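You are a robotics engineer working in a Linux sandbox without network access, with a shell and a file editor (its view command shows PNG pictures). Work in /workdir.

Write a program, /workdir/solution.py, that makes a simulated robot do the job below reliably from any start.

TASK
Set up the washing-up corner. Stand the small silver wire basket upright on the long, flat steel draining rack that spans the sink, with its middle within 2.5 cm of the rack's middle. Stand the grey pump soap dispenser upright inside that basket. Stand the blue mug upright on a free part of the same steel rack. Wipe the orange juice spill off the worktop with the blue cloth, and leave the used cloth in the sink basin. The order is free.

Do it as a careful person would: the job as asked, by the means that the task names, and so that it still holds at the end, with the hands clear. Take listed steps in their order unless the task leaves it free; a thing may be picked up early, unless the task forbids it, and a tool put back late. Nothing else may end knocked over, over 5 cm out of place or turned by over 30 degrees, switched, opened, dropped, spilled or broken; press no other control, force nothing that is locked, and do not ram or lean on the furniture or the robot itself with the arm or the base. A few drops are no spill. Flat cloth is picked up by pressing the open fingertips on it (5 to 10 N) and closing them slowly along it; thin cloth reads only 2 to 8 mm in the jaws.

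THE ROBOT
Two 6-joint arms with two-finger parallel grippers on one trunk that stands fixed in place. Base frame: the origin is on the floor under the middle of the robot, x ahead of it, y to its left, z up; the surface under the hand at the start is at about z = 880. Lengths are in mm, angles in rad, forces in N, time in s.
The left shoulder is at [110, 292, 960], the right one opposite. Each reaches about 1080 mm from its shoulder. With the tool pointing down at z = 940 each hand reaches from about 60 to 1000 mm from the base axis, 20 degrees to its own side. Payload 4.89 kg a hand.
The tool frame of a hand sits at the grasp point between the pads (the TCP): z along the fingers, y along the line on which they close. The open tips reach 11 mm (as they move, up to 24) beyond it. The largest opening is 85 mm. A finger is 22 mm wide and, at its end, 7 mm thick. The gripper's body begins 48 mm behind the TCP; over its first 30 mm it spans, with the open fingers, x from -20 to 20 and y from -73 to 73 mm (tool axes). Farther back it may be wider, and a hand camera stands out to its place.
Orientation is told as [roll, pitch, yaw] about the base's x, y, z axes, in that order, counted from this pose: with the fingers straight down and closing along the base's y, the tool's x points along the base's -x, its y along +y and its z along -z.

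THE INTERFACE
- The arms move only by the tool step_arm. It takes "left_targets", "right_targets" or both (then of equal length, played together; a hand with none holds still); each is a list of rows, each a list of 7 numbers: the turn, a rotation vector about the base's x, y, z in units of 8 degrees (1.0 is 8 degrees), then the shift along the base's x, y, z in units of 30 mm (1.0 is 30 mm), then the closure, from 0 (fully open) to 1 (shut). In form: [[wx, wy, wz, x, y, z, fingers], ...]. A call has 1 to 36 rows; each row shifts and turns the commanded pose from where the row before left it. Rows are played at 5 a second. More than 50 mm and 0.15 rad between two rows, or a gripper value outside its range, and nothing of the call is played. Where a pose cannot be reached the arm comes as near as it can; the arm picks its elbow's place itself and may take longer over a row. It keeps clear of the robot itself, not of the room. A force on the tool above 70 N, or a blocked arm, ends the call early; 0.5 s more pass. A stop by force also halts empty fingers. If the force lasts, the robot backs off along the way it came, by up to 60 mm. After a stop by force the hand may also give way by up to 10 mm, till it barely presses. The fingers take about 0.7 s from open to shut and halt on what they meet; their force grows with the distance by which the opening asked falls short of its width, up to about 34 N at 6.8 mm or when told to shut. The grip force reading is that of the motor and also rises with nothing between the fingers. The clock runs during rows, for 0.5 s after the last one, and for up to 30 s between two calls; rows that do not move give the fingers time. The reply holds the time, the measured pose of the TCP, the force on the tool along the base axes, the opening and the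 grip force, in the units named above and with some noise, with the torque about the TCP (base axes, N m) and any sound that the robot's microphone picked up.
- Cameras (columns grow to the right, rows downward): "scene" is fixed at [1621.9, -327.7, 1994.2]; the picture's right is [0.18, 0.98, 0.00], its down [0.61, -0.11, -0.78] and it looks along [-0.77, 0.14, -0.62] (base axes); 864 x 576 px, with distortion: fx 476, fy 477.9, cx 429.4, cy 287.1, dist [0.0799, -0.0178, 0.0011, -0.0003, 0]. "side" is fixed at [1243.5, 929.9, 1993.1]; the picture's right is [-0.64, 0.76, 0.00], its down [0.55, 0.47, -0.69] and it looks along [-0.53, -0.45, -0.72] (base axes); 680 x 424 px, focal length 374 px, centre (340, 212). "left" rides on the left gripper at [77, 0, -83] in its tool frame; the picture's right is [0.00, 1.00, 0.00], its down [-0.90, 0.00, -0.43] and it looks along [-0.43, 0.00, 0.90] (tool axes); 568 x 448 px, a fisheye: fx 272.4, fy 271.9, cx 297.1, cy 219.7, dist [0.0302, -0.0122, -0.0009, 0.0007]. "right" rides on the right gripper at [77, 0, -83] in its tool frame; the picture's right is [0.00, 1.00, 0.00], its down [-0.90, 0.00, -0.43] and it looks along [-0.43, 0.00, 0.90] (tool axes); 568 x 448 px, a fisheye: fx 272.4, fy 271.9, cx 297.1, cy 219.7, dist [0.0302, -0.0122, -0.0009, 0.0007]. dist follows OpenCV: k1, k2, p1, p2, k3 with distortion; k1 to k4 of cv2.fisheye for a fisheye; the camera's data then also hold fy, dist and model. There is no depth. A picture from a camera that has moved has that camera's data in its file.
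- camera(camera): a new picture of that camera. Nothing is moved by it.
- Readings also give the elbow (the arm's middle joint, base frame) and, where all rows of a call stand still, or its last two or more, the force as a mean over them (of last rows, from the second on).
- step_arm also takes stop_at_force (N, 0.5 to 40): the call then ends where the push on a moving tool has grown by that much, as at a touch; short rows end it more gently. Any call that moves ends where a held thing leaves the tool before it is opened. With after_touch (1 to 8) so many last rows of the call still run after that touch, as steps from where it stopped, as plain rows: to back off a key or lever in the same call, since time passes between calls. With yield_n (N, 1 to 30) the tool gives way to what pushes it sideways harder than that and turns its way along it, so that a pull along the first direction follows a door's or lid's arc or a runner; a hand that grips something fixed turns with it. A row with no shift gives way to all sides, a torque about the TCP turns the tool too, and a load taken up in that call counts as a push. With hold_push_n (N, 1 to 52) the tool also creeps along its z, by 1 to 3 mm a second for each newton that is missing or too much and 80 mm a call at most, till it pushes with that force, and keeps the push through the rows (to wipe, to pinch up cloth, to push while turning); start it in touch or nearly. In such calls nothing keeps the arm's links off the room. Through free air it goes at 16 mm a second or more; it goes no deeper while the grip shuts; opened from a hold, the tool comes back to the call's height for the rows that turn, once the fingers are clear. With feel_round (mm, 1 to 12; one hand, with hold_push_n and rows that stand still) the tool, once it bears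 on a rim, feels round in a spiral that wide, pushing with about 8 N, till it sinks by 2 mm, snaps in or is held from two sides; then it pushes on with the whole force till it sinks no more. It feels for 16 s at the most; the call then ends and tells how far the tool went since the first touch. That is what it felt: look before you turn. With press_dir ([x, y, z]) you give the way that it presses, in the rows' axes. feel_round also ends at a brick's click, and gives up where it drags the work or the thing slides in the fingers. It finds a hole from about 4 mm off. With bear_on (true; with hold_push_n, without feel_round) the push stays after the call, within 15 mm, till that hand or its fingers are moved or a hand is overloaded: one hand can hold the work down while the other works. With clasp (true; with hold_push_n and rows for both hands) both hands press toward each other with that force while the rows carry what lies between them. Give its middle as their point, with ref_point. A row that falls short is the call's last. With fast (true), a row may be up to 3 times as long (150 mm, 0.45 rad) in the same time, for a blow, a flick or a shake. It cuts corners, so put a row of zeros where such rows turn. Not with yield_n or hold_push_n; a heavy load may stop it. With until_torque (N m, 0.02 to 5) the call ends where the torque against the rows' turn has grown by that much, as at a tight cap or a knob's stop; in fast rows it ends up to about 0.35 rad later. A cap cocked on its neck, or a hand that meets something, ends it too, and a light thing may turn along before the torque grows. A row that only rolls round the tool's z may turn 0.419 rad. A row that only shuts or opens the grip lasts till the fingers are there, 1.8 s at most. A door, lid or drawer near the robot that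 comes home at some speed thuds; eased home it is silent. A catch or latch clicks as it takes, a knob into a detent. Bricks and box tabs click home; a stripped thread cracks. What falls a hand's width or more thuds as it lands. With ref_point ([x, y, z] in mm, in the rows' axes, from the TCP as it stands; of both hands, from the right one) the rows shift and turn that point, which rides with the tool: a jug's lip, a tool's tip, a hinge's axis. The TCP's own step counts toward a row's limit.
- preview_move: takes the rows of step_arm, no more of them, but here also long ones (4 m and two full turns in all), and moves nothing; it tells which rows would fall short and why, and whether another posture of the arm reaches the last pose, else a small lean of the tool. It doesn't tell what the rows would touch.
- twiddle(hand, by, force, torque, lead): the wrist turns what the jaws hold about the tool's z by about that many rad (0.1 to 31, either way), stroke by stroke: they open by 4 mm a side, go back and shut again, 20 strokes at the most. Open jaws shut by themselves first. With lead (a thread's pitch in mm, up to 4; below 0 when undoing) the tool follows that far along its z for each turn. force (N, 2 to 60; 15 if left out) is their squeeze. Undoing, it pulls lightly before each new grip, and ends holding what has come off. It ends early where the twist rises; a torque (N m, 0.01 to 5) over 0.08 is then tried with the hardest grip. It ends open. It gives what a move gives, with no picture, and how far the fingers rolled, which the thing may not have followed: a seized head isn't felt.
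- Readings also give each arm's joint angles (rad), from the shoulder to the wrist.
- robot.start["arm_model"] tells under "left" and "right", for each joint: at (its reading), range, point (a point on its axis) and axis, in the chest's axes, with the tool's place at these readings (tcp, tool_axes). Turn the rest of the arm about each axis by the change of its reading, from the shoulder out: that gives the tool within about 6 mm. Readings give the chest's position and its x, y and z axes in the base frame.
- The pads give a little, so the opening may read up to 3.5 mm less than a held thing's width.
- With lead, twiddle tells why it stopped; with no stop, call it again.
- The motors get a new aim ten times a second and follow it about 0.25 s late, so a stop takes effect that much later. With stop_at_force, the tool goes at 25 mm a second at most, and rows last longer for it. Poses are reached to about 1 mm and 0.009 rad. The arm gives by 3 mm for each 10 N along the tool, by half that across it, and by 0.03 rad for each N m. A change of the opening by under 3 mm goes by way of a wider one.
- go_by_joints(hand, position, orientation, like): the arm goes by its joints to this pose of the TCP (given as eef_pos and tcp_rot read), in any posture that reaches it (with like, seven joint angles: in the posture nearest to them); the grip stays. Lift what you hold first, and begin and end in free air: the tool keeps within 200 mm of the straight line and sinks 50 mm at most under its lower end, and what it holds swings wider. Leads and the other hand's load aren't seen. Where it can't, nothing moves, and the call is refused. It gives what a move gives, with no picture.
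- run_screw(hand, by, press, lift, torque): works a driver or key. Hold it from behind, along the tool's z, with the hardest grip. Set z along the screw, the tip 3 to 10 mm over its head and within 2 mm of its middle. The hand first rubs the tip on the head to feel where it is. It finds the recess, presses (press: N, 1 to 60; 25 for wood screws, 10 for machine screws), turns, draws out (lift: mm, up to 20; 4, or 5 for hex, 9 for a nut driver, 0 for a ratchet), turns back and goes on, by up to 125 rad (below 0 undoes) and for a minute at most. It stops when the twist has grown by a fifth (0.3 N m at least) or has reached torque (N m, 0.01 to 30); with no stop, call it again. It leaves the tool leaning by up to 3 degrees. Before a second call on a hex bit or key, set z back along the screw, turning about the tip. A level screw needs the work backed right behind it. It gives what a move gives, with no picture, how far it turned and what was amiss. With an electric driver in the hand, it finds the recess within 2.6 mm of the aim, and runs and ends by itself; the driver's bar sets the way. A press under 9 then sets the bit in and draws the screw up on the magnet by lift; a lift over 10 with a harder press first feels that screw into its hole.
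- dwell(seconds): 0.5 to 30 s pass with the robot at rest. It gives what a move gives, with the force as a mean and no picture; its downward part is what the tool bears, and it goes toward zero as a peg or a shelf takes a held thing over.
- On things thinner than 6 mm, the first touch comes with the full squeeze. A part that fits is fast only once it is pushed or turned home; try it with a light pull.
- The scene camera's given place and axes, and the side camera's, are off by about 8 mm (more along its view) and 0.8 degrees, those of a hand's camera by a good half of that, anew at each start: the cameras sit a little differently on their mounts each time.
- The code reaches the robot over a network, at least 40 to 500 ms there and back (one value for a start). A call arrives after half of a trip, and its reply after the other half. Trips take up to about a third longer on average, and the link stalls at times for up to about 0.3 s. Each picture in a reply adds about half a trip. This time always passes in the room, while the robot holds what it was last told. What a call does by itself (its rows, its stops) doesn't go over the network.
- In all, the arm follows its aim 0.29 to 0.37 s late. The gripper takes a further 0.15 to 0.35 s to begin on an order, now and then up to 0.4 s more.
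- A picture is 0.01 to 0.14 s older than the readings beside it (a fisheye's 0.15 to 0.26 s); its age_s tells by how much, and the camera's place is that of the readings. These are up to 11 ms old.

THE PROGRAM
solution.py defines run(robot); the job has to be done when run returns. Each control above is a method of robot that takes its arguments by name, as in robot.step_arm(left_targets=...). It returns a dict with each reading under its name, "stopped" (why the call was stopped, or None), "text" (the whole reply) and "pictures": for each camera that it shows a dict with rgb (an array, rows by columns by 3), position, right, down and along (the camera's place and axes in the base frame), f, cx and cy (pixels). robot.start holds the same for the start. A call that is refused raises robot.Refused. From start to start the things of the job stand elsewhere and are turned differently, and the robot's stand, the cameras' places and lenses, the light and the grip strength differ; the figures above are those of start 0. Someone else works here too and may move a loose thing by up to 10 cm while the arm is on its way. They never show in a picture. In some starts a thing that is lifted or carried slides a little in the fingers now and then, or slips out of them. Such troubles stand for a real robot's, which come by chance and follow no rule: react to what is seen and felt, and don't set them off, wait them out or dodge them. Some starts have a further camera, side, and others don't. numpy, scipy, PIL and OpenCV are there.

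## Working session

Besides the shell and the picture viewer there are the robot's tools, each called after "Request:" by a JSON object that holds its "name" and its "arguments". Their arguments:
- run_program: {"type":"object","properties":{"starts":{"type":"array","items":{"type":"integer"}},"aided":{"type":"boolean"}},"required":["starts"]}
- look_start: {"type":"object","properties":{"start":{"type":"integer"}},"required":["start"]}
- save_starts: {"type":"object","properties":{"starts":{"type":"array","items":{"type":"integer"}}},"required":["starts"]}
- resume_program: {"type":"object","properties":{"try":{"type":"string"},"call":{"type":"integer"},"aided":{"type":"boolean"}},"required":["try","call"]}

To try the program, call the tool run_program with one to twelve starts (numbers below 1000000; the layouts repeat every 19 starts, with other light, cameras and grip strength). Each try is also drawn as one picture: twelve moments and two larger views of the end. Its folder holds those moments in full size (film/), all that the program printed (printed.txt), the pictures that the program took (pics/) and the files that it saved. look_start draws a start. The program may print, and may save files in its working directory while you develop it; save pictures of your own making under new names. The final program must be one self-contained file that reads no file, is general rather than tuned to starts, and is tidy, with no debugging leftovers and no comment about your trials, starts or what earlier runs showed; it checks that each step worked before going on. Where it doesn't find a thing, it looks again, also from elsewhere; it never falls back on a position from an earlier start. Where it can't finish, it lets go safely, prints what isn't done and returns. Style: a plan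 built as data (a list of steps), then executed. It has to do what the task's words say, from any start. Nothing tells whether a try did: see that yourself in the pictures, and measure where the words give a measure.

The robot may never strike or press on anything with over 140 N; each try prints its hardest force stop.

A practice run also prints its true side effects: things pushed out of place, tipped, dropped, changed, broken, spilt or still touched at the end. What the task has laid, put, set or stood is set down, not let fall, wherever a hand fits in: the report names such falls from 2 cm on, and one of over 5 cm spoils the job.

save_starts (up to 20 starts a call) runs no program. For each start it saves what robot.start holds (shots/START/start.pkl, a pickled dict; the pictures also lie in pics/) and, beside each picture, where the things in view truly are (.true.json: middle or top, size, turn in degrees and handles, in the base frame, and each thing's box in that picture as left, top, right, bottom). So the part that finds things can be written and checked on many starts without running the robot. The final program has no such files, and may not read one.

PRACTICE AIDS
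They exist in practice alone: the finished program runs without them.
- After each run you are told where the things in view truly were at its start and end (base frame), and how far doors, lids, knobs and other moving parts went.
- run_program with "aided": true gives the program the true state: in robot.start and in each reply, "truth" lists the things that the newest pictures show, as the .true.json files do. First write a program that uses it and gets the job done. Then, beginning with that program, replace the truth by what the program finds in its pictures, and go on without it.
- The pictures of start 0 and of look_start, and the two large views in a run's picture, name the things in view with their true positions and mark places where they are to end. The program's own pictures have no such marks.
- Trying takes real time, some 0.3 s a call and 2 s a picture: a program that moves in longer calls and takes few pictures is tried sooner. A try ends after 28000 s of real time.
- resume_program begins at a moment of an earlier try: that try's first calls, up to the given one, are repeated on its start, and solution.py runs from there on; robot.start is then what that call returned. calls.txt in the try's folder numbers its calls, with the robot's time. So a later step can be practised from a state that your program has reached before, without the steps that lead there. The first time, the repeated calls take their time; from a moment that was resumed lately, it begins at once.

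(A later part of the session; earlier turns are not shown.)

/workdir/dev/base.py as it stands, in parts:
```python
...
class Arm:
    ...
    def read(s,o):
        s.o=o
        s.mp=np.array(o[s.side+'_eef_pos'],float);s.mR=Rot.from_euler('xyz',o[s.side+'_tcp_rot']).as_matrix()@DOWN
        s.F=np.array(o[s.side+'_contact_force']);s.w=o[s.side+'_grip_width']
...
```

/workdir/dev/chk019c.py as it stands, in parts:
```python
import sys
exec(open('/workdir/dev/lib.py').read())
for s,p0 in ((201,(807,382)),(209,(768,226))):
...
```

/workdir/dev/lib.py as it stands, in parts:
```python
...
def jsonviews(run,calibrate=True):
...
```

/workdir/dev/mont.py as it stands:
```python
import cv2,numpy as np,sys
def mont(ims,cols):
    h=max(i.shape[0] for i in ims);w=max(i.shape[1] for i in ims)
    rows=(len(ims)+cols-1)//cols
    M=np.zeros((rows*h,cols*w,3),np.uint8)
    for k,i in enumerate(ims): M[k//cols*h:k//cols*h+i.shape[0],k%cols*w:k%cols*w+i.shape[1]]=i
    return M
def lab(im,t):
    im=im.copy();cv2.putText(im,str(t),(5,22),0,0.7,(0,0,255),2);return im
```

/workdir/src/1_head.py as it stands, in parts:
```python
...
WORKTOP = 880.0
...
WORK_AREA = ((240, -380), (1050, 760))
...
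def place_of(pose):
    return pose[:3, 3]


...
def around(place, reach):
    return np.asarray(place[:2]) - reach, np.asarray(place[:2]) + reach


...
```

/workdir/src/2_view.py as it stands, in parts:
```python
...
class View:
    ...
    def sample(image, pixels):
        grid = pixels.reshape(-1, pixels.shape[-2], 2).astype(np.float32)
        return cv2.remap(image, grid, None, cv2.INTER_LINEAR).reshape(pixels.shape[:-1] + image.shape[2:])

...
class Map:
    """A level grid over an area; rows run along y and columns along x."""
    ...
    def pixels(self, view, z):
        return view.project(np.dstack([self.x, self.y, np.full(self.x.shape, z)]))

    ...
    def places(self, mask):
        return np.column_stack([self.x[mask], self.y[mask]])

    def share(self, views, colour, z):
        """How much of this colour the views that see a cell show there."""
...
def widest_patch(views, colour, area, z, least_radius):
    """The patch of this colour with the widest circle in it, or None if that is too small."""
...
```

View /workdir/dev/spill_025.png

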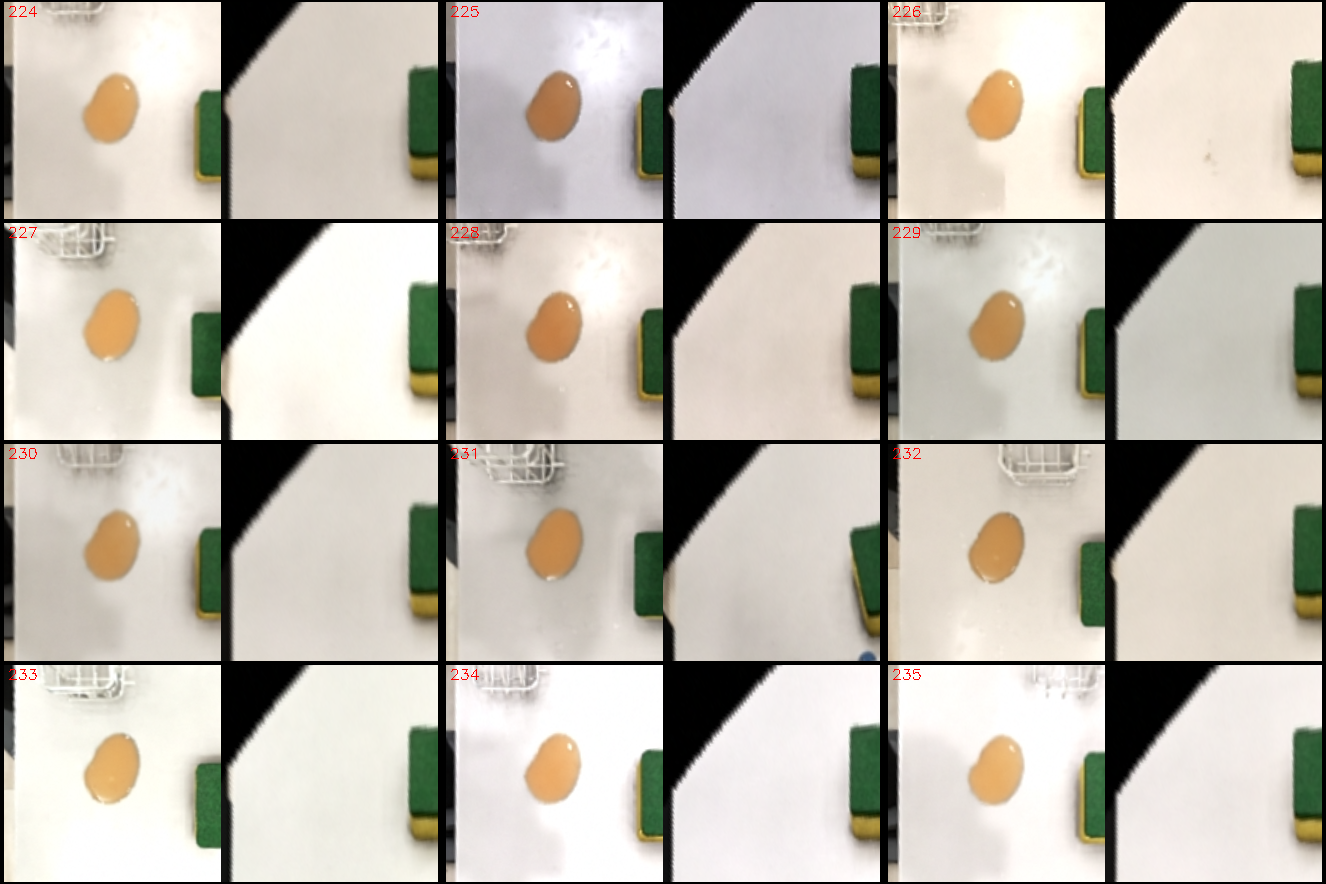

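View /workdir/dev/end_025.png

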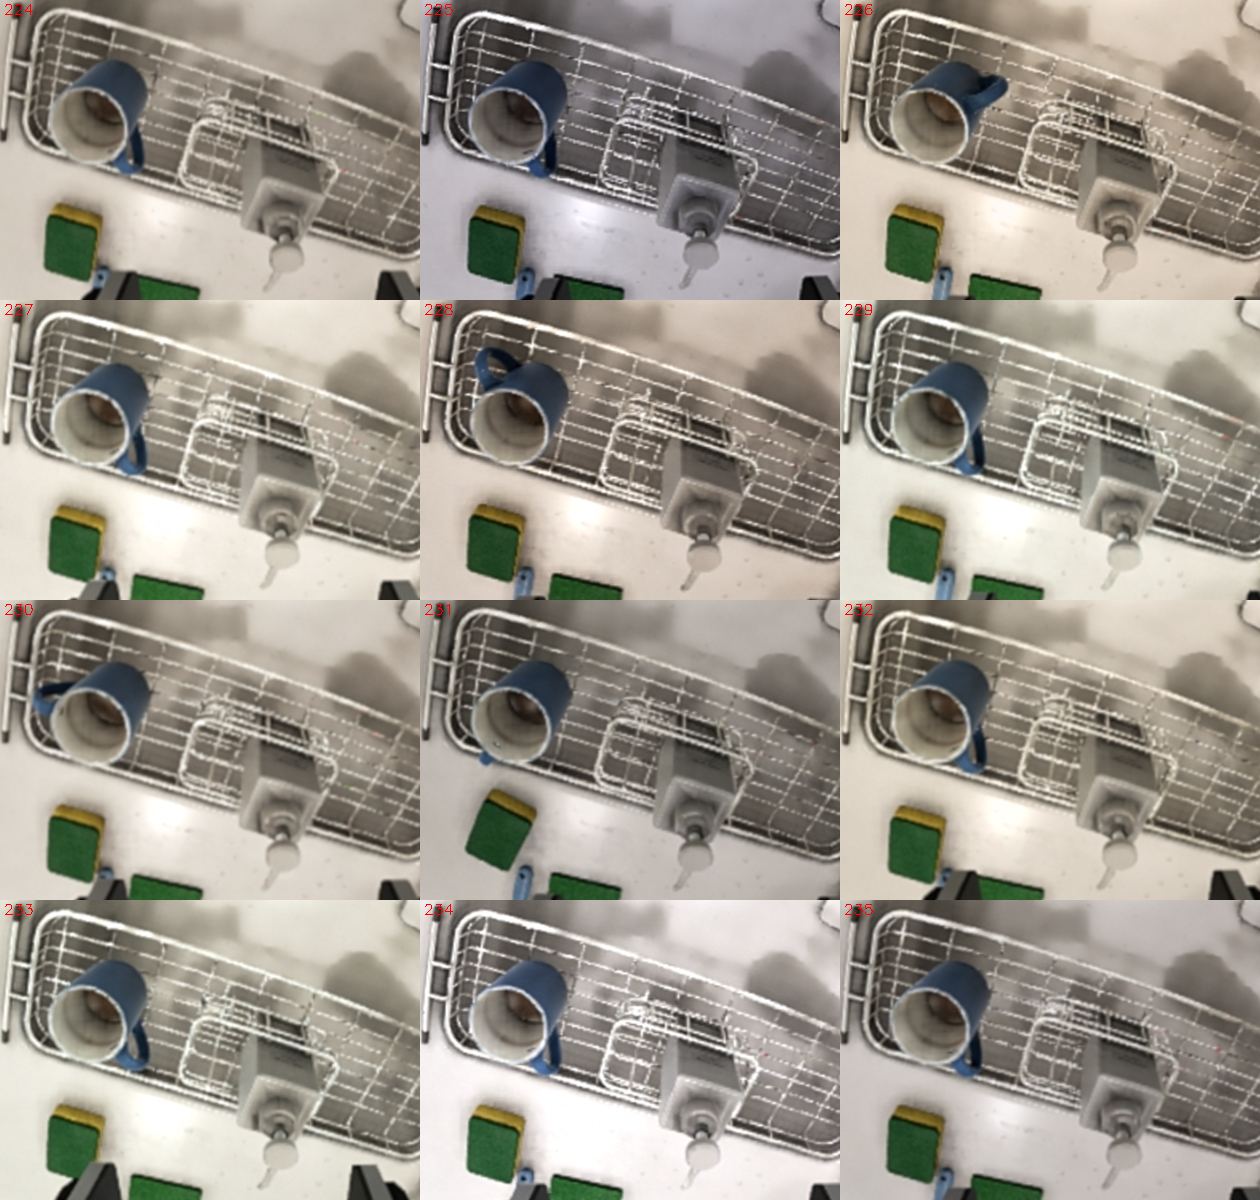

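View /workdir/dev/mug224.png

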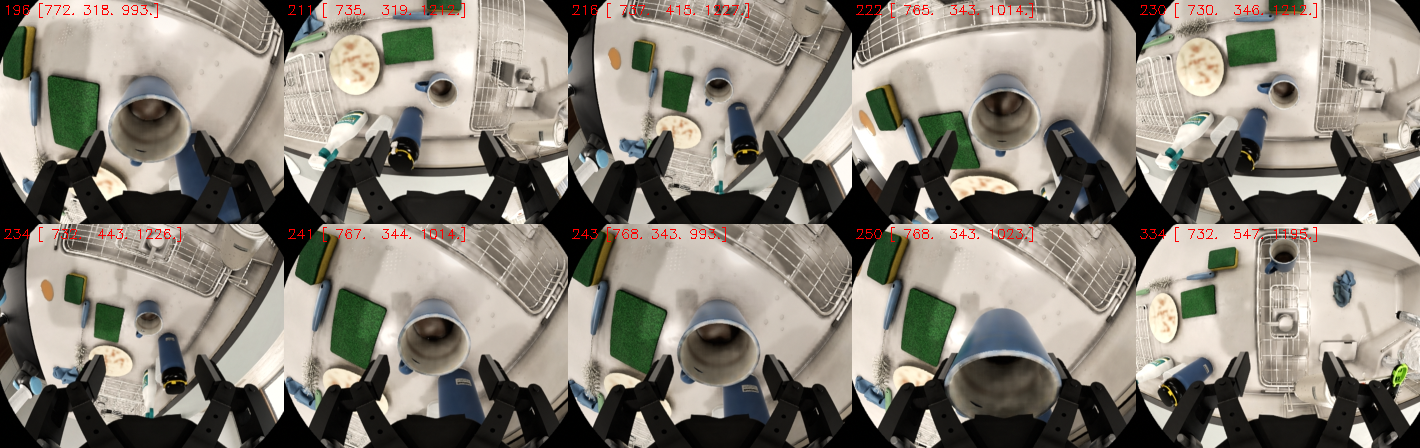

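```bash
cd /workdir; python3 - <<'E'
exec(open('/workdir/dev/lib.py').read())
rows=[]
for s in (231,234,226):
    V=jsonviews(f'025_start{s}')
    sp=widest_patch(V[:6],'orange',WORK_AREA,WORKTOP,15)
    G=Map((sp.cells.min(0)-35,sp.cells.max(0)+35),2.0);g=Map(around(sp.middle+(30,0,0),130),0.8)
    W=[v for v in V[20:] if any(np.abs(place_of(v.hand)[:2]-sp.middle[:2]-(0,d)).max()<20 for d in (-270,270)) and 1180<v.hand[2,3]<1200]
    W=[v for i,v in enumerate(W) if i==0 or abs(v.hand[1,3]-W[i-1].hand[1,3])>100]
    ims=[]
    for v in W[:4]:
        t=G.share([v],'warmth',WORKTOP);m=t>max(np.median(t),0)+.04;c=G.places(m)
        print(s,os.path.basename(v.file),'area',m.sum()*4,'max',t.max().round(3),(c.min(0)-sp.middle[:2],c.max(0)-sp.middle[:2]) if len(c) else '', 'spill',sp.cells.min(0)-sp.middle[:2],sp.cells.max(0)-sp.middle[:2])
        im=v.sample(v.rgb,g.pixels(v,WORKTOP))[...,::-1].copy()
        a,b=((np.array([sp.cells.min(0)-35,sp.cells.max(0)+35])-g.low)/.8).astype(int).tolist();cv2.rectangle(im,a,b,(255,0,0),1)
        if len(c):
            a,b=((np.array([c.min(0)-5,c.max(0)+5])-g.low)/.8).astype(int).tolist();cv2.rectangle(im,a,b,(0,0,255),1)
        cv2.putText(im,f'{s} {os.path.basename(v.file)[:3]}',(3,14),0,.5,(0,0,255),1);ims.append(im[:324,:324])
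    while len(ims)<4: ims.append(np.zeros_like(ims[0]))
    rows.append(np.hstack(ims))
cv2.imwrite('/workdir/dev/rewipe.png',np.vstack(rows))
E
```

```text
231 241_left.png area 104 max 0.081 (array([ 49., -11.]), array([63., 13.])) spill [-30. -48.] [30. 30.]
231 245_left.png area 108 max 0.084 (array([ 49., -13.]), array([63., 11.])) spill [-30. -48.] [30. 30.]
231 259_left.png area 0 max 0.009  spill [-30. -48.] [30. 30.]
231 262_left.png area 0 max 0.008  spill [-30. -48.] [30. 30.]
234 228_left.png area 40 max 0.075 (array([16., 36.]), array([20., 42.])) spill [-33. -45.] [27. 33.]
234 231_left.png area 0 max 0.016  spill [-33. -45.] [27. 33.]
234 245_left.png area 0 max -0.0  spill [-33. -45.] [27. 33.]
234 248_left.png area 0 max -0.0  spill [-33. -45.] [27. 33.]
226 233_left.png area 8 max 0.048 (array([-6., 58.]), array([-6., 60.])) spill [-33. -45.] [30. 33.]
226 238_left.png area 0 max 0.028  spill [-33. -45.] [30. 33.]
```

View /workdir/dev/rewipe.png

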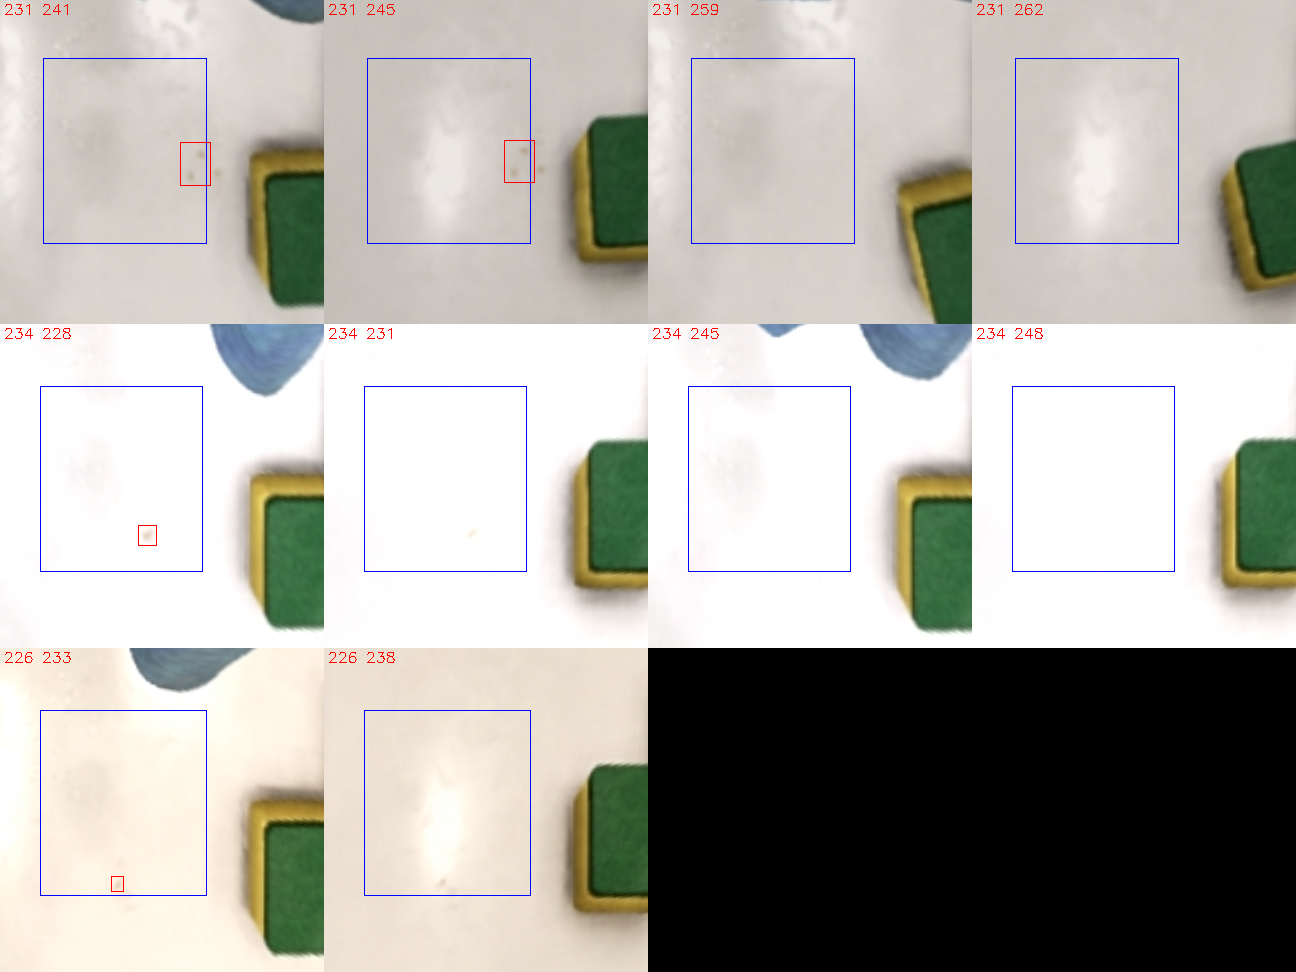

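```bash
cd /workdir; ls; wc -l src/*.py solution.py; cat src/8_plan.py
```

```text
dev
pics
runs
shots
solution.py
src
src_008
start0
v
   115 src/1_head.py
   178 src/2_view.py
   236 src/3_models.py
    67 src/4_calib.py
   126 src/5_arm.py
   126 src/6_scene.py
   268 src/7_skills.py
   167 src/8_plan.py
  1283 solution.py
  2566 total


# ---------------------------------------------------------------- the plan

class Job:
    def __init__(self, robot):
        self.arm, self.idle_arm = Arm(robot, 'left'), Arm(robot, 'right')
        self.scene = Scene(self.arm)
        self.carrier, self.wiper = Carrier(self.arm, self.scene), Wiper(self.arm, self.scene)


@dataclass
class Step:
    """A part of the job: `do` works towards it, and `holds` looks whether it is reached."""
    text: str
    attempts = 5
    done = False

    def carry_out(self, job):
        self.done = False
        for _ in range(self.attempts):
            try:
                job.carrier.put_back()
                self.do(job)
                self.done = self.holds(job)
            except Setback as setback:
                print(f'{self.text}: {setback}')
            if self.done:
                return


class Survey(Step):
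    def do(self, job):
        job.idle_arm.travel(hand_pose((330, -680, WORKTOP + 400)))
        job.arm.grip(85)
        job.scene.survey()
        job.scene.locate(RACK)

    def holds(self, job):
        return job.scene.complete()


@dataclass
class Stand(Step):
    thing: Thing
    base: Thing
    spots: list                   # poses on the base to choose from
    middle: tuple                 # of the oval on the base in which it has to end
    radii: tuple
    after: Step = None            # the step that has to be done first
    set_down = False              # there by the hand, rather than fallen into place

    def carry_out(self, job):
        if self.after is None or self.after.done:
            super().carry_out(job)

    def do(self, job):
        job.wiper.put_back()
        job.scene.pose(self.base)
        if not (self.holds(job) and self.set_down):
            self.set_down = False
            if self.thing is BASKET:
                job.carrier.empty_basket()
            job.carrier.pick(self.thing)
            job.carrier.place(self.base, self.spots)
            self.set_down = True

    def holds(self, job):
        return self.shows_in(job.scene.locate(self.thing), job.scene.poses)

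    def shows_in(self, views, poses):
        if self.thing not in poses or self.base not in poses:
            return False
        pose = refine(self.thing.body, views, poses[self.thing], (2, 2, 3, 2, 2, 1), shift(z=50))
        x, y, z = apply(inv(poses[self.base]), place_of(pose))
        return tilt_of(pose) < 8 and abs(z) < 14 and np.linalg.norm(np.subtract((x, y), self.middle) / self.radii) < 1


class Wipe(Step):
    left = None                   # the places where juice was seen after wiping

    def do(self, job):
        job.wiper.wipe(job.scene.patch('spill').cells if self.left is None else self.left)

    def holds(self, job):
        """Looks from both sides, as a lamp's reflection can hide a smear."""
        spill, smeared, bare = job.scene.patch('spill'), False, False
        grid = Map((spill.cells.min(0) - 35, spill.cells.max(0) + 35), 2.0)
        for side in (-270, 270):
            job.arm.travel(hand_pose((spill.middle[0], spill.middle[1] + side, SAFE_HEIGHT)))
            view = job.arm.look()
            warmth, pale = (grid.share([view], colour, WORKTOP) for colour in ('warmth', 'pale'))
            smeared, bare = smeared | (warmth > max(np.median(warmth), 0) + 0.04), bare | (pale > 0.5)
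        if smeared.sum() * grid.cell ** 2 > 20:
            self.left = grid.places(smeared)
            return False
        return bare.mean() > 0.9


@dataclass
class Stow(Step):
    place: tuple                  # in the rack's frame

    def do(self, job):
        scene = job.scene
        if job.wiper.holding or scene.floor_under(scene.patch('cloth').middle) != BASIN_FLOOR:
            job.wiper.lay_down(apply(scene.pose(RACK), self.place))

    def holds(self, job):
        place = job.scene.patch('cloth').middle
        job.arm.travel(job.arm.viewpoint(place, 0, 0))
        cloth = job.scene.search_cloth([job.arm.look()], around(place, 120), place[2])
        return cloth is not None and job.scene.floor_under(cloth.middle) == BASIN_FLOOR


@dataclass
class Review(Step):
    steps: list
    attempts = 2

    def do(self, job):
        for step in dropwhile(lambda step: step.done, self.steps):
            step.carry_out(job)

    def holds(self, job):
        views = job.scene.locate(RACK)
        for step in self.steps:
            step.done = step.shows_in(views, job.scene.poses)
        return all(step.done for step in self.steps)


class Withdraw(Step):
    def do(self, job):
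        job.wiper.put_back()
        job.arm.rise()

    def holds(self, job):
        return job.arm.pose[2, 3] > SAFE_HEIGHT - 20


def make_plan():
    basket = Stand('stand the basket in the middle of the rack', BASKET, RACK,
                   [turn('z', yaw) for yaw in (0, 180)], middle=(0, 0), radii=(17, 17))
    dispenser = Stand('stand the soap dispenser in the basket', DISPENSER, BASKET,
                      [shift(20, 0, 5) @ turn('z', yaw) for yaw in range(0, 360, 90)],
                      middle=(0, 0), radii=(55, 20), after=basket)
    mug = Stand('stand the mug on a free part of the rack', MUG, RACK,
                [shift(-165) @ turn('z', yaw) for yaw in range(0, 360, 10)], middle=(-165, 0), radii=(60, 35))
    return [
        Survey('find the things'),
        basket,
        dispenser,
        mug,
        Wipe('wipe the spill off with the cloth'),
        Stow('leave the cloth in the sink basin', (-95, 280, BASIN_FLOOR - RACK_FLOOR)),
        Review('see that all still stands on the rack', [basket, dispenser, mug]),
        Withdraw('leave the hands empty and clear'),
    ]


def run(robot):
    job, plan = Job(robot), make_plan()
    for step in plan:
        step.carry_out(job)
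    for step in plan:
        if not step.done:
            print(f'Not done: {step.text}')
```

```bash
cd /workdir; cat src/7_skills.py
```

```text
# ---------------------------------------------------------------- moving rigid things

class Carrier:
    """Picks rigid things up and sets them down, watching how they sit in the fingers."""

    def __init__(self, arm, scene):
        self.arm, self.scene = arm, scene
        self.thing = None             # in the fingers
        self.in_hand = None           # its pose in the tool frame
        self.origin = None            # its pose before it was picked up
        self.homes = {}               # where each thing was picked up first
        self.tried = []               # poses of the hand at which it has got no hold

    def hand_for(self, pose):
        return pose @ inv(self.in_hand)

    def choose(self, options, margin=15):
        """Of (cost, poses of the hand, result) the cheapest result whose poses are well within reach."""
        for _, poses, result in sorted(options, key=lambda option: option[0]):
            if -135 <= yaw_of(poses[0]) <= 120 and self.arm.reaches(*poses, shift(margin) @ poses[-1]):
                return result
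        raise Setback('it is out of reach')

    def choose_grasp(self, thing):
        pose, columns, options = self.scene.pose(thing), self.scene.columns(thing), []
        for grasp, cost in thing.grasps:
            hand = pose @ grasp
            way = [hand @ shift(z=-back) for back in np.linspace(thing.standoffs[0], 0, 5)]
            way += [shift(z=rise) @ near for near in (way[0], hand) for rise in (40, 80)]
            cost += crowding(hand_balls(thing.opening), way, columns) + 0.1 * abs(yaw_of(hand) + 20)
            cost += 100 * max(0.0, -hand[0, 2]) + 20 * max(0.0, hand[1, 2])
            cost += 300 * sum(gap(hand, old)[0] < 15 and abs(hand[:3, 1] @ old[:3, 1]) > 0.85 for old in self.tried)
            options.append((cost, [way[0], hand, way[-1]], grasp))
        return self.choose(options)

    def pick(self, thing):
        """Takes hold of a thing that has just been located, looking again on the way, and lifts it."""
        arm, scene = self.arm, self.scene
        grasp = self.choose_grasp(thing)

        def standoff(back):
            return scene.poses[thing] @ grasp @ shift(z=-back)

        self.tried.append(standoff(0))
        arm.grip(thing.opening)
        arm.travel(at_height(standoff(thing.standoffs[0]), SAFE_HEIGHT))
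        for back, leeway in zip(thing.standoffs, (25, 8, 8)):
            arm.approach(standoff(back))
            scene.confirm(thing, arm.look(), leeway)
        arm.settle(standoff(thing.standoffs[-1]))
        arm.approach(standoff(0))
        self.thing, self.in_hand, self.origin = thing, inv(grasp), scene.poses[thing]
        self.homes.setdefault(thing, self.origin)
        arm.grip(0)
        self.check_width()
        self.tried.clear()
        arm.move(shift(z=CARRY_HEIGHT - self.origin[2, 3]) @ arm.pose, 15)
        self.check_hold(slide=18, swing=9)

    def check_width(self):
        if not self.thing.widths[0] <= self.arm.opening <= self.thing.widths[1]:
            raise Setback(f'the {self.thing.name} is not properly between the fingers')

    def check_hold(self, slide=25, swing=15):
        """Measures how the thing sits in the fingers now; returns the view."""
        self.check_width()
        view = self.arm.look()
        pose = fit_in_hand(self.thing, view, view.hand @ self.in_hand)
        slid, swung = gap(pose, view.hand @ self.in_hand)
        seen = support(self.thing.body, [view], pose) > 1.2 * self.thing.least_support
        if seen:
            self.in_hand = inv(view.hand) @ pose
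        if not seen or slid > slide or swung > swing:
            raise Setback(f'the {self.thing.name} has slipped in the fingers')
        return view

    def load_balls(self):
        points = apply(self.in_hand, self.thing.points[::6])
        return np.concatenate([hand_balls(self.arm.opening), np.column_stack([points, np.full(len(points), 4)])])

    def route(self, endings, *ignored):
        """The best way, low if there is room, that ends in one of these lists of hand poses."""
        start, balls, columns, options = self.arm.pose, self.load_balls(), self.scene.columns(self.thing, *ignored), []
        for ending in endings:
            ways = [[*ending], [shift(z=200) @ start, shift(z=200) @ ending[0], *ending]]
            ways += [[shift(130 * np.cos(a), 130 * np.sin(a)) @ start, *ending] for a in np.radians(range(90, 271, 45))]
            for way in ways:
                poses = [step for a, b in zip([start, *way], way) for step in between(a, b, 40)]
                options.append((4 * len(poses) + crowding(balls, poses[2:] or poses, columns), way))
        return min(options, key=lambda option: option[0])[1]

    def choose_spot(self, base, spots):
        columns, options = self.scene.columns(self.thing, base), []
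        for spot in spots:
            hand = self.hand_for(self.scene.poses[base] @ spot)
            way = [hand, shift(z=110) @ hand]
            options.append((0.3 * abs(yaw_of(hand)) + crowding(self.load_balls(), way, columns), way, spot))
        return self.choose(options)

    def place(self, base, spots):
        """Carries the thing over one of these spots on the base, and sets it down there."""
        arm, scene, thing = self.arm, self.scene, self.thing
        spot = self.choose_spot(base, spots)

        def hover():
            return self.hand_for(at_height(scene.poses[base] @ spot, CARRY_HEIGHT))

        endings = [[shift(back, -130) @ hover(), hover()] for back in (-110, -190)]
        for pose in self.route(endings, base)[:-1]:
            arm.move(pose, 30)
        view = self.check_hold()
        if base is not RACK:
            scene.confirm(base, view.without(thing.points, view.hand @ self.in_hand))
        for _ in range(3):
            arm.move(hover(), 30)
            self.check_hold()
            if max(gap(arm.pose, hover())) < 5:
                break
        arm.settle(hover())
        goal = self.hand_for(scene.poses[base] @ spot)
        touched = self.lower(goal)
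        if not touched or arm.pose[2, 3] > goal[2, 3] + 22:
            arm.move(hover(), 15)
            raise Setback(f'the {thing.name} does not come to rest where it should')
        self.release()

    def lower(self, goal):
        """Lowers the thing till it touches, at most a little below this pose of the hand."""
        force = 2.5 + 0.6 * self.thing.weight
        return self.arm.feel(shift(z=18) @ goal, force) or self.arm.feel(shift(z=-22) @ goal, force, pace=2.5)

    def release(self):
        arm, thing = self.arm, self.thing
        pose = arm.pose @ self.in_hand
        floor = self.scene.floor_under(place_of(pose), thing)
        self.scene.poses[thing] = shift(*place_of(pose)[:2], floor) @ turn('z', yaw_of(pose))
        self.thing = None
        arm.grip(thing.opening)
        arm.move(arm.pose @ shift(z=-thing.standoffs[-2]), 20)

    def put_back(self):
        """Lets go of any thing in the fingers; if it hangs, only once it stands where it stood."""
        arm, thing = self.arm, self.thing
        if thing is None:
            return
        lifted = (arm.pose @ self.in_hand)[2, 3] > self.origin[2, 3] + 3 or arm.load() > 0.5
        if lifted and arm.opening > 1.5 and arm.load() > 0.4 * thing.weight:
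            if np.linalg.norm((place_of(arm.pose @ self.in_hand) - place_of(self.origin))[:2]) > 70:
                arm.move(shift(z=40) @ arm.pose, 15)
                for pose in self.route([[self.hand_for(at_height(self.origin, CARRY_HEIGHT + 40))]]):
                    arm.move(pose, 25)
            self.stand_where_it_hangs()
        self.scene.doubted = thing
        self.release()

    def empty_basket(self):
        """Takes the dispenser back to where it first stood if it is in the basket."""
        scene = self.scene
        if DISPENSER in self.homes and scene.within(BASKET, place_of(scene.pose(DISPENSER)), (60, 25)):
            self.pick(DISPENSER)
            self.origin = self.homes[DISPENSER]
            self.put_back()
            scene.locate(BASKET)

    def stand_where_it_hangs(self):
        """Lowers the thing onto its lowest edge and tips it upright about that edge."""
        arm, force = self.arm, 2.5 + 0.6 * self.thing.weight
        arm.feel(shift(z=self.origin[2, 3] - 25 - (arm.pose @ self.in_hand)[2, 3]) @ arm.pose, force, pace=3)
        view = arm.look()
        pose = fit_in_hand(self.thing, view, view.hand @ self.in_hand)
        if tilt_of(pose) > 6 and support(self.thing.body, [view], pose) > self.thing.least_support:
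            points = apply(pose, self.thing.points)
            lowest = points[points[:, 2] < points[:, 2].min() + 3].mean(0)
            pivot = lowest + pose[:3, 2] * (self.origin[2, 3] - lowest[2]) / pose[2, 2]
            righting = nudges([0, 0, 0, *rotation_between(pose, turn('z', yaw_of(pose)))])[0]
            arm.move(shift(*pivot + 3 * UP) @ righting @ shift(*-pivot) @ arm.pose, 8)
            arm.feel(shift(z=-25) @ arm.pose, force, pace=2.5)
            self.in_hand = inv(view.hand) @ pose


# ---------------------------------------------------------------- the cloth

class Wiper:
    """Pinches up the cloth, wipes with it and lays it down."""

    def __init__(self, arm, scene):
        self.arm, self.scene = arm, scene
        self.origin = None            # where the cloth lay, as long as it is held

    @property
    def holding(self):
        return self.origin is not None

    def check_hold(self):
        view = self.arm.look()
        ahead = view.project([(x, y, 20) for x in (15, 25, 35) for y in (-12, 0, 12)], view.hand)
        if self.arm.opening < 1 or view.sample(view.pale, ahead).mean() > 0.6:
            self.release()
            raise Setback('the cloth is not in the fingers')

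    def release(self):
        place = place_of(self.arm.pose)
        self.scene.patches['cloth'] = Patch(np.r_[place[:2], self.scene.floor_under(place) + CLOTH_HEIGHT])
        self.origin = None
        self.arm.grip(70)

    def pick(self):
        arm, scene = self.arm, self.scene
        place = scene.patch('cloth').middle
        scene.search_cloth(scene.look_at(place), around(place, 220), place[2])
        place = scene.patch('cloth').middle
        arm.grip(85)
        arm.travel(hand_pose((*place[:2], SAFE_HEIGHT)))
        for height in (130, 55):
            arm.approach(hand_pose(place + height * UP))
            if Map(around(place, 18), 4.0).share([arm.look()], 'blue', place[2]).mean() < 0.8:
                raise Setback('the cloth is no longer where it was')
        if not arm.feel(hand_pose(place - 15 * UP), 5) or arm.pose[2, 3] > place[2] + 40:
            raise Setback('the fingertips do not come down on the cloth')
        try:
            arm.pinch(7)
        except Setback:
            self.release()
            raise
        self.origin = place - CLOTH_HEIGHT * UP
        arm.move(shift(z=100) @ arm.pose, 20)
        arm.move(hand_pose((*place[:2], WORKTOP + 245)), 30)

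    def carry(self, pose):
        """Takes the cloth there, picking it up first if need be."""
        if not self.holding:
            self.pick()
        self.arm.move(at_height(self.arm.pose, max(self.arm.pose[2, 3], pose[2, 3])), 30)
        self.check_hold()
        self.arm.move(at_height(pose, self.arm.pose[2, 3]), 35)
        self.check_hold()

    def wipe(self, cells):
        """Rubs the cloth to and fro over these places on the worktop."""
        arm, (low, high) = self.arm, (cells.min(0), cells.max(0))
        lanes = np.linspace(low[0], high[0], 2 * int((high[0] - low[0]) / 30 + 1) + 1)[1::2]
        ends = (low[1] - 25, high[1] + 15)
        corners = [(x, y) for x in lanes for y in (*ends, ends[0])]
        self.carry(hand_pose((*corners[0], WORKTOP + 240)))
        arm.move(hand_pose((*corners[0], WORKTOP + 70)), 25)
        if not arm.feel(hand_pose((*corners[0], WORKTOP + 10)), 4):
            raise Setback('the cloth does not meet the worktop')
        arm.play(arm.rows([arm.pose] * 2), hold_push_n=6)
        for corner in corners[1:]:
            arm.play(arm.rows(between(arm.pose, hand_pose((*corner, arm.pose[2, 3])), 12)), hold_push_n=6)
        arm.move(at_height(arm.pose, WORKTOP + 270), 30)

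    def lay_down(self, place):
        """Lowers the cloth till it lies at this place, and lets go."""
        arm = self.arm
        self.carry(hand_pose((*place[:2], SAFE_HEIGHT), lean=-8))
        arm.move(at_height(arm.pose, WORKTOP + 70), 30)
        if not arm.feel(at_height(arm.pose, place[2]), 4) or arm.pose[2, 3] > place[2] + 90:
            raise Setback('the cloth does not come to lie where it should')
        self.release()
        arm.move(shift(z=120) @ arm.pose, 20)
        arm.rise()

    def put_back(self):
        if self.holding:
            self.lay_down(self.origin)
```

```bash
cd /workdir; cat src/1_head.py src/6_scene.py src/5_arm.py
```

```text
"""Set up the washing-up corner: basket on the rack, soap dispenser in the basket,
mug on the rack, spill wiped off, cloth in the sink.

The left arm does the work. Rigid things are found by fitting line models to the
pictures of its hand camera, the cloth and the spill by their colour.
Lengths are in mm and angles in degrees. A pose is a 4 x 4 matrix, in the base frame
unless another is named.
"""
from dataclasses import dataclass
from functools import cached_property
from itertools import combinations, dropwhile, product

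import cv2
import numpy as np
from scipy import ndimage
from scipy.optimize import least_squares
from scipy.spatial.transform import Rotation

WORKTOP = 880.0
RACK_FLOOR = WORKTOP - 31
BASIN_FLOOR = WORKTOP - 197
CLOTH_HEIGHT = 14                 # of the lying cloth, over its floor
CARRY_HEIGHT = WORKTOP + 80       # of the foot of a carried thing
SAFE_HEIGHT = WORKTOP + 310       # of the hand, over all that stands on the worktop
WORK_AREA = ((240, -380), (1050, 760))
SINK_AREA = ((450, 250), (950, 760))
STRAY = 110                       # how far round its last place a thing is looked for first

UP = np.array([0.0, 0.0, 1.0])
FINGERS_DOWN = np.diag([-1.0, 1.0, -1.0, 1.0])
BLURS = (4, 3, 2, 2, 1.5, 1, 1, 1, 0.7, 0.7)


class Setback(Exception):
    """Something went wrong that another attempt may mend."""


# ---------------------------------------------------------------- geometry

def shift(x=0.0, y=0.0, z=0.0):
    pose = np.eye(4)
    pose[:3, 3] = x, y, z
    return pose


def turn(axis, degrees):
    pose = np.eye(4)
    pose[:3, :3] = Rotation.from_euler(axis, degrees, degrees=True).as_matrix()
    return pose


def nudges(steps):
    """Poses from rows of a shift and a rotation vector."""
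    steps = np.atleast_2d(steps)
    poses = np.tile(np.eye(4), (len(steps), 1, 1))
    poses[:, :3, :3] = Rotation.from_rotvec(steps[:, 3:], degrees=True).as_matrix()
    poses[:, :3, 3] = steps[:, :3]
    return poses


def inv(pose):
    return np.linalg.inv(pose)


def place_of(pose):
    return pose[:3, 3]


def apply(pose, points):
    """The points in the outer frame of one pose, or of each of several."""
    offset = pose[:, None, :3, 3] if pose.ndim > 2 else pose[:3, 3]
    return np.asarray(points, float) @ np.swapaxes(pose[..., :3, :3], -1, -2) + offset


def yaw_of(pose):
    return np.degrees(np.arctan2(-pose[0, 1], pose[1, 1]))


def tilt_of(pose):
    return np.degrees(np.arccos(np.clip(pose[2, 2], -1, 1)))


def rotation_between(start, end):
    return Rotation.from_matrix(end[:3, :3] @ start[:3, :3].T).as_rotvec(degrees=True)


def gap(a, b):
    """Distance and angle between two poses."""
    return np.linalg.norm(place_of(a) - place_of(b)), np.linalg.norm(rotation_between(a, b))


def between(start, end, pace):
    """Poses on the straight way to `end`, at most `pace` apart; the yaw never passes through 180."""
    spin = yaw_of(end) - yaw_of(start)
    tip = rotation_between(start, turn('z', -spin) @ end)
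    count = int(max(gap(start, end)[0] / pace, (abs(spin) + np.linalg.norm(tip)) / (0.17 * pace))) + 1
    poses = []
    for part in np.arange(1, count + 1) / count:
        pose = turn('z', part * spin) @ nudges([0, 0, 0, *(part * tip)])[0] @ start
        pose[:3, 3] = (1 - part) * place_of(start) + part * place_of(end)
        poses.append(pose)
    return poses


def at_height(pose, z):
    return shift(z=z - pose[2, 3]) @ pose


def around(place, reach):
    return np.asarray(place[:2]) - reach, np.asarray(place[:2]) + reach


def hand_pose(place, yaw=0.0, lean=0.0):
    """Fingers down, leaning so that they point away from the camera's side of the hand."""
    return shift(*place) @ turn('z', yaw) @ turn('y', -lean) @ FINGERS_DOWN


# ---------------------------------------------------------------- what is where

class Scene:
    """Where the things were last seen, and the looking that keeps this true."""

    SURVEY = (((440, 520), 0, -15), ((670, 430), 0, -25), ((640, 200), -45, -10),
              ((450, 190), -90, 0), ((480, -30), -90, -25), ((430, -80), 0, -15))
    SURVEY_SHIFTS = ((0, 0), (-70, 90), (-60, -30))

    def __init__(self, arm):
        self.arm, self.surveys = arm, 0
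        self.poses, self.patches = {}, {'cloth': None, 'spill': None}
        self.doubted = None           # a thing that may well not be where it is noted

    def complete(self):
        return all(thing in self.poses for thing in THINGS) and all(self.patches.values())

    def survey(self):
        """Looks over the whole worktop, each time from other places, for whatever is missing."""
        offset, views = self.SURVEY_SHIFTS[self.surveys % len(self.SURVEY_SHIFTS)], []
        for place, yaw, lean in self.SURVEY:
            self.arm.travel(hand_pose((*np.add(place, offset), WORKTOP + 350), yaw, lean))
            views.append(self.arm.look())
        if not self.surveys:
            views = self.remount(views, mount_by_fingers(views[0]))
            views = self.remount(views, mount_by_corners(views))
        self.surveys += 1
        for thing in THINGS:
            if thing not in self.poses:
                self.search(thing, views, SINK_AREA if thing is RACK else WORK_AREA)
        if not self.patches['cloth']:
            self.search_cloth(views, WORK_AREA, WORKTOP + CLOTH_HEIGHT)
        if not self.patches['spill']:
            self.patches['spill'] = widest_patch(views, 'orange', WORK_AREA, WORKTOP, least_radius=15)

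    def remount(self, views, mount):
        self.arm.mount = mount
        return [View(view.picture, view.hand, view.opening, mount) for view in views]

    def within(self, thing, place, half_size, middle=(0, 0)):
        """Whether a place lies in a rectangle that is given in a thing's frame."""
        return thing in self.poses and all(np.abs(apply(inv(self.poses[thing]), place)[:2] - middle) < half_size)

    def floor_under(self, place, thing=None):
        """The height at which a thing comes to rest at this place."""
        if self.within(RACK, place, (245, 300), middle=(0, 385)):
            return BASIN_FLOOR
        floor = RACK_FLOOR if thing is RACK or self.within(RACK, place, (245, 75)) else WORKTOP
        return floor + 5 * (thing is DISPENSER and self.within(BASKET, place, (60, 25)))

    def blank(self, views, thing, points):
        """The views without what these points, given in a thing's frame, enclose."""
        return [view.without(points, self.poses[thing]) for view in views] if thing in self.poses else views

    def search(self, thing, views, area, believed=None):
        """Notes where these views show the thing in this area, or else forgets it."""
        rough = [(pose, self.floor_under(place_of(pose), thing))
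                 for floor in (WORKTOP, RACK_FLOOR) for pose in candidates(thing, views, area, floor)]
        pose = best_fit(thing, views, [at_height(pose, z) for pose, z in rough if abs(pose[2, 3] - z) < 10], believed)
        if pose is None:
            self.poses.pop(thing, None)
        else:
            self.poses[thing] = orient(thing, self.blank(views, RACK, FLASK), pose)

    def look_at(self, place):
        """Two views of a place from well above and from different sides."""
        views = []
        for options in ([(0, 0), (0, 15), (0, 30), (0, 45)], [(-70, 25), (-45, 35), (-30, 45)]):
            poses = [self.arm.viewpoint(place, yaw, slant) for yaw, slant in options]
            self.arm.rise()
            self.arm.travel(next((pose for pose in poses if self.arm.reaches(pose)), poses[-1]))
            views.append(self.arm.look())
        return views

    def locate(self, thing):
        """Finds a thing anew, and with it the things near it; returns the views that show it."""
        for _ in range(2):
            middle = self.pose(thing)
            views = self.look_at(place_of(middle))
            near = {one: self.poses[one] for one in THINGS if one in self.poses and gap(self.poses[one], middle)[0] < 200}
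            for one, pose in near.items():
                self.search(one, views, around(place_of(pose), STRAY), None if one is self.doubted else pose)
            self.doubted = None
            if thing in self.poses:
                if any(one not in self.poses for one in near):
                    self.survey()
                return views
        raise Setback(f'the {thing.name} is not to be seen from close by')

    def pose(self, thing):
        if thing not in self.poses:
            self.survey()
        if thing not in self.poses:
            raise Setback(f'the {thing.name} is not to be seen')
        return self.poses[thing]

    def patch(self, name):
        if not self.patches[name]:
            self.survey()
        if not self.patches[name]:
            raise Setback(f'the {name} is not to be seen')
        return self.patches[name]

    def confirm(self, thing, view, leeway=8):
        """Sharpens a thing's pose with a close view, or finds that it is no longer there."""
        old = self.poses[thing]
        pose = best_fit(thing, [view], candidates(thing, [view], around(place_of(old), STRAY), old[2, 3], 5), old)
        if pose is None or gap(pose, old)[0] > leeway:
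            self.doubted = thing
            raise Setback(f'the {thing.name} is no longer where it was')
        self.poses[thing] = min((pose @ turn('z', yaw) for yaw in range(0, 360, thing.period)),
                                key=lambda turned: gap(turned, old)[1])

    def search_cloth(self, views, area, z):
        """Notes and returns the widest blue patch that is not the mug or the flask, or None."""
        views = self.blank(self.blank(views, RACK, FLASK), MUG, MUG.points)
        self.patches['cloth'] = widest_patch(views, 'blue', area, z, least_radius=22)
        return self.patches['cloth']

    def columns(self, *but):
        """The tops of columns that fill the fittings and all known things but these."""
        tops = [apply(pose, FITTINGS if thing is RACK else thing.points[::2])
                for thing, pose in self.poses.items() if thing is RACK or thing not in but]
        return np.concatenate([np.zeros((0, 3)), *tops])


# ---------------------------------------------------------------- the arm

class Arm:
    """One arm, moved to poses; every move starts from the pose that was last read."""

    def __init__(self, robot, side):
        self.robot, self.side, self.closure = robot, side, 0.0
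        self.note(robot.start)
        picture = robot.start['pictures'][side]
        camera = shift(*picture['position'])
        camera[:3, :3] = Rotation.from_matrix(np.transpose([picture[k] for k in ('right', 'down', 'along')])).as_matrix()
        self.mount = inv(self.pose) @ camera

    def note(self, reply):
        self.reply = reply
        self.pose = shift(*reply[f'{self.side}_eef_pos'])
        self.pose[:3, :3] = Rotation.from_euler('xyz', reply[f'{self.side}_tcp_rot']).as_matrix() @ FINGERS_DOWN[:3, :3]
        self.opening = reply[f'{self.side}_grip_width']

    def rows(self, poses):
        """Rows that lead from the present pose through these."""
        return [[*map(float, rotation_between(a, b) / 8), *map(float, (place_of(b) - place_of(a)) / 30), self.closure]
                for a, b in zip([self.pose, *poses], poses)]

    def send(self, control, rows, **options):
        try:
            return control(**{f'{self.side}_targets': rows}, **options)
        except self.robot.Refused as refusal:
            raise Setback(str(refusal)) from refusal

    def play(self, rows, **options):
        """Plays the rows; True if a touch that was asked for ended them."""
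        for first in range(0, len(rows), 36):
            self.note(self.send(self.robot.step_arm, rows[first:first + 36], **options))
            stopped = self.reply['stopped']
            if stopped and 'stop_at_force' in options and 'as much as was asked' in stopped:
                return True
            if stopped:
                raise Setback(stopped)
        return False

    def move(self, pose, pace=45):
        if max(gap(self.pose, pose)) > 0.5:
            self.play(self.rows(between(self.pose, pose, pace) + [pose]))

    def settle(self, pose):
        """Moves there and takes out what error is left."""
        for _ in range(3):
            if max(gap(self.pose, pose)) > 0.7:
                self.move(pose, 20)
        if max(gap(self.pose, pose)) > 4:
            raise Setback('the hand does not get where it should')

    def feel(self, pose, force, pace=5):
        """Moves slowly; True if it touched something on the way."""
        return self.play(self.rows(between(self.pose, pose, pace)), stop_at_force=force)

    def approach(self, pose):
        """Goes there slowly, through what ought to be free air."""
        start = self.pose
        if self.feel(pose, 7, pace=10):
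            self.move(start, 20)
            raise Setback('the hand met something on its way')

    def rise(self):
        self.move(at_height(self.pose, max(self.pose[2, 3], SAFE_HEIGHT)))

    def travel(self, pose):
        """Goes there over the top of everything."""
        self.rise()
        self.move(at_height(pose, max(pose[2, 3], SAFE_HEIGHT)))
        self.move(pose)

    def reaches(self, *poses):
        way = [step for a, b in zip([self.pose, *poses], poses) for step in between(a, b, 400)]
        return 'every row is in reach' in self.send(self.robot.preview_move, self.rows(way))['text']

    def grip(self, opening):
        self.closure = float(1 - opening / 85)
        self.play(self.rows([self.pose]))

    def pinch(self, force):
        """Shuts the fingers slowly while their tips press on what lies under them."""
        closures = [self.closure] * 3 + [*np.linspace(self.closure, 1, 11)[1:], 1, 1]
        self.closure = 1.0
        self.play([[0.0] * 6 + [float(closure)] for closure in closures], hold_push_n=force)

    def load(self):
        """The weight that hangs on the hand, in N."""
        self.play(self.rows([self.pose] * 8))
        return -self.reply[f'{self.side}_mean force'][2]

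    def look(self):
        picture = self.robot.camera(camera=self.side)['pictures'][self.side]
        return View(picture, self.pose, self.opening, self.mount)

    def viewpoint(self, place, yaw, slant, height=WORKTOP + 420):
        """A pose from which the camera sees this place over the fingers, looking `slant` off the plumb line."""
        back = (height - place[2]) * np.tan(np.radians(slant))
        camera = apply(shift(*place[:2], height) @ turn('z', yaw), (-back, 0, 0))
        pose = hand_pose((0, 0, 0), yaw, slant - 15)
        return shift(*camera - apply(pose, place_of(self.mount))) @ pose


def hand_balls(opening):
    """Centres and radii of balls that hold the hand, in the tool frame."""
    y = opening / 2
    fingers = [(0, side * out, z, radius) for side in (-1, 1)
               for out, z, radius in ((y + 3, 5, 11), (y + 4, -15, 12), (y + 13, -42, 20), (45, -68, 21))]
    return np.array(fingers + [(0, 0, z, 45) for z in (-105, -145, -190, -240)] + [(45, 0, -115, 28), (80, 0, -100, 28)])


def clearance(balls, poses, columns):
    """How near the forearm and the balls, carried through these poses, come to columns given by their tops."""
    poses = np.array(poses)
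    forearm = apply(poses, [(0, 0, -242)]) + (-128, 92, 0)
    offsets = np.concatenate([apply(poses, balls[:, :3]), forearm], 1)[..., None, :] - columns
    offsets[..., 2] = np.maximum(offsets[..., 2], 0)
    return (np.linalg.norm(offsets, axis=-1) - np.r_[balls[:, 3], 65][:, None]).min(initial=np.inf)


def crowding(balls, poses, columns):
    """A cost that grows fast as the clearance falls under 35 mm."""
    return max(0.0, 35 - clearance(balls, poses, columns)) ** 2 / 4
```

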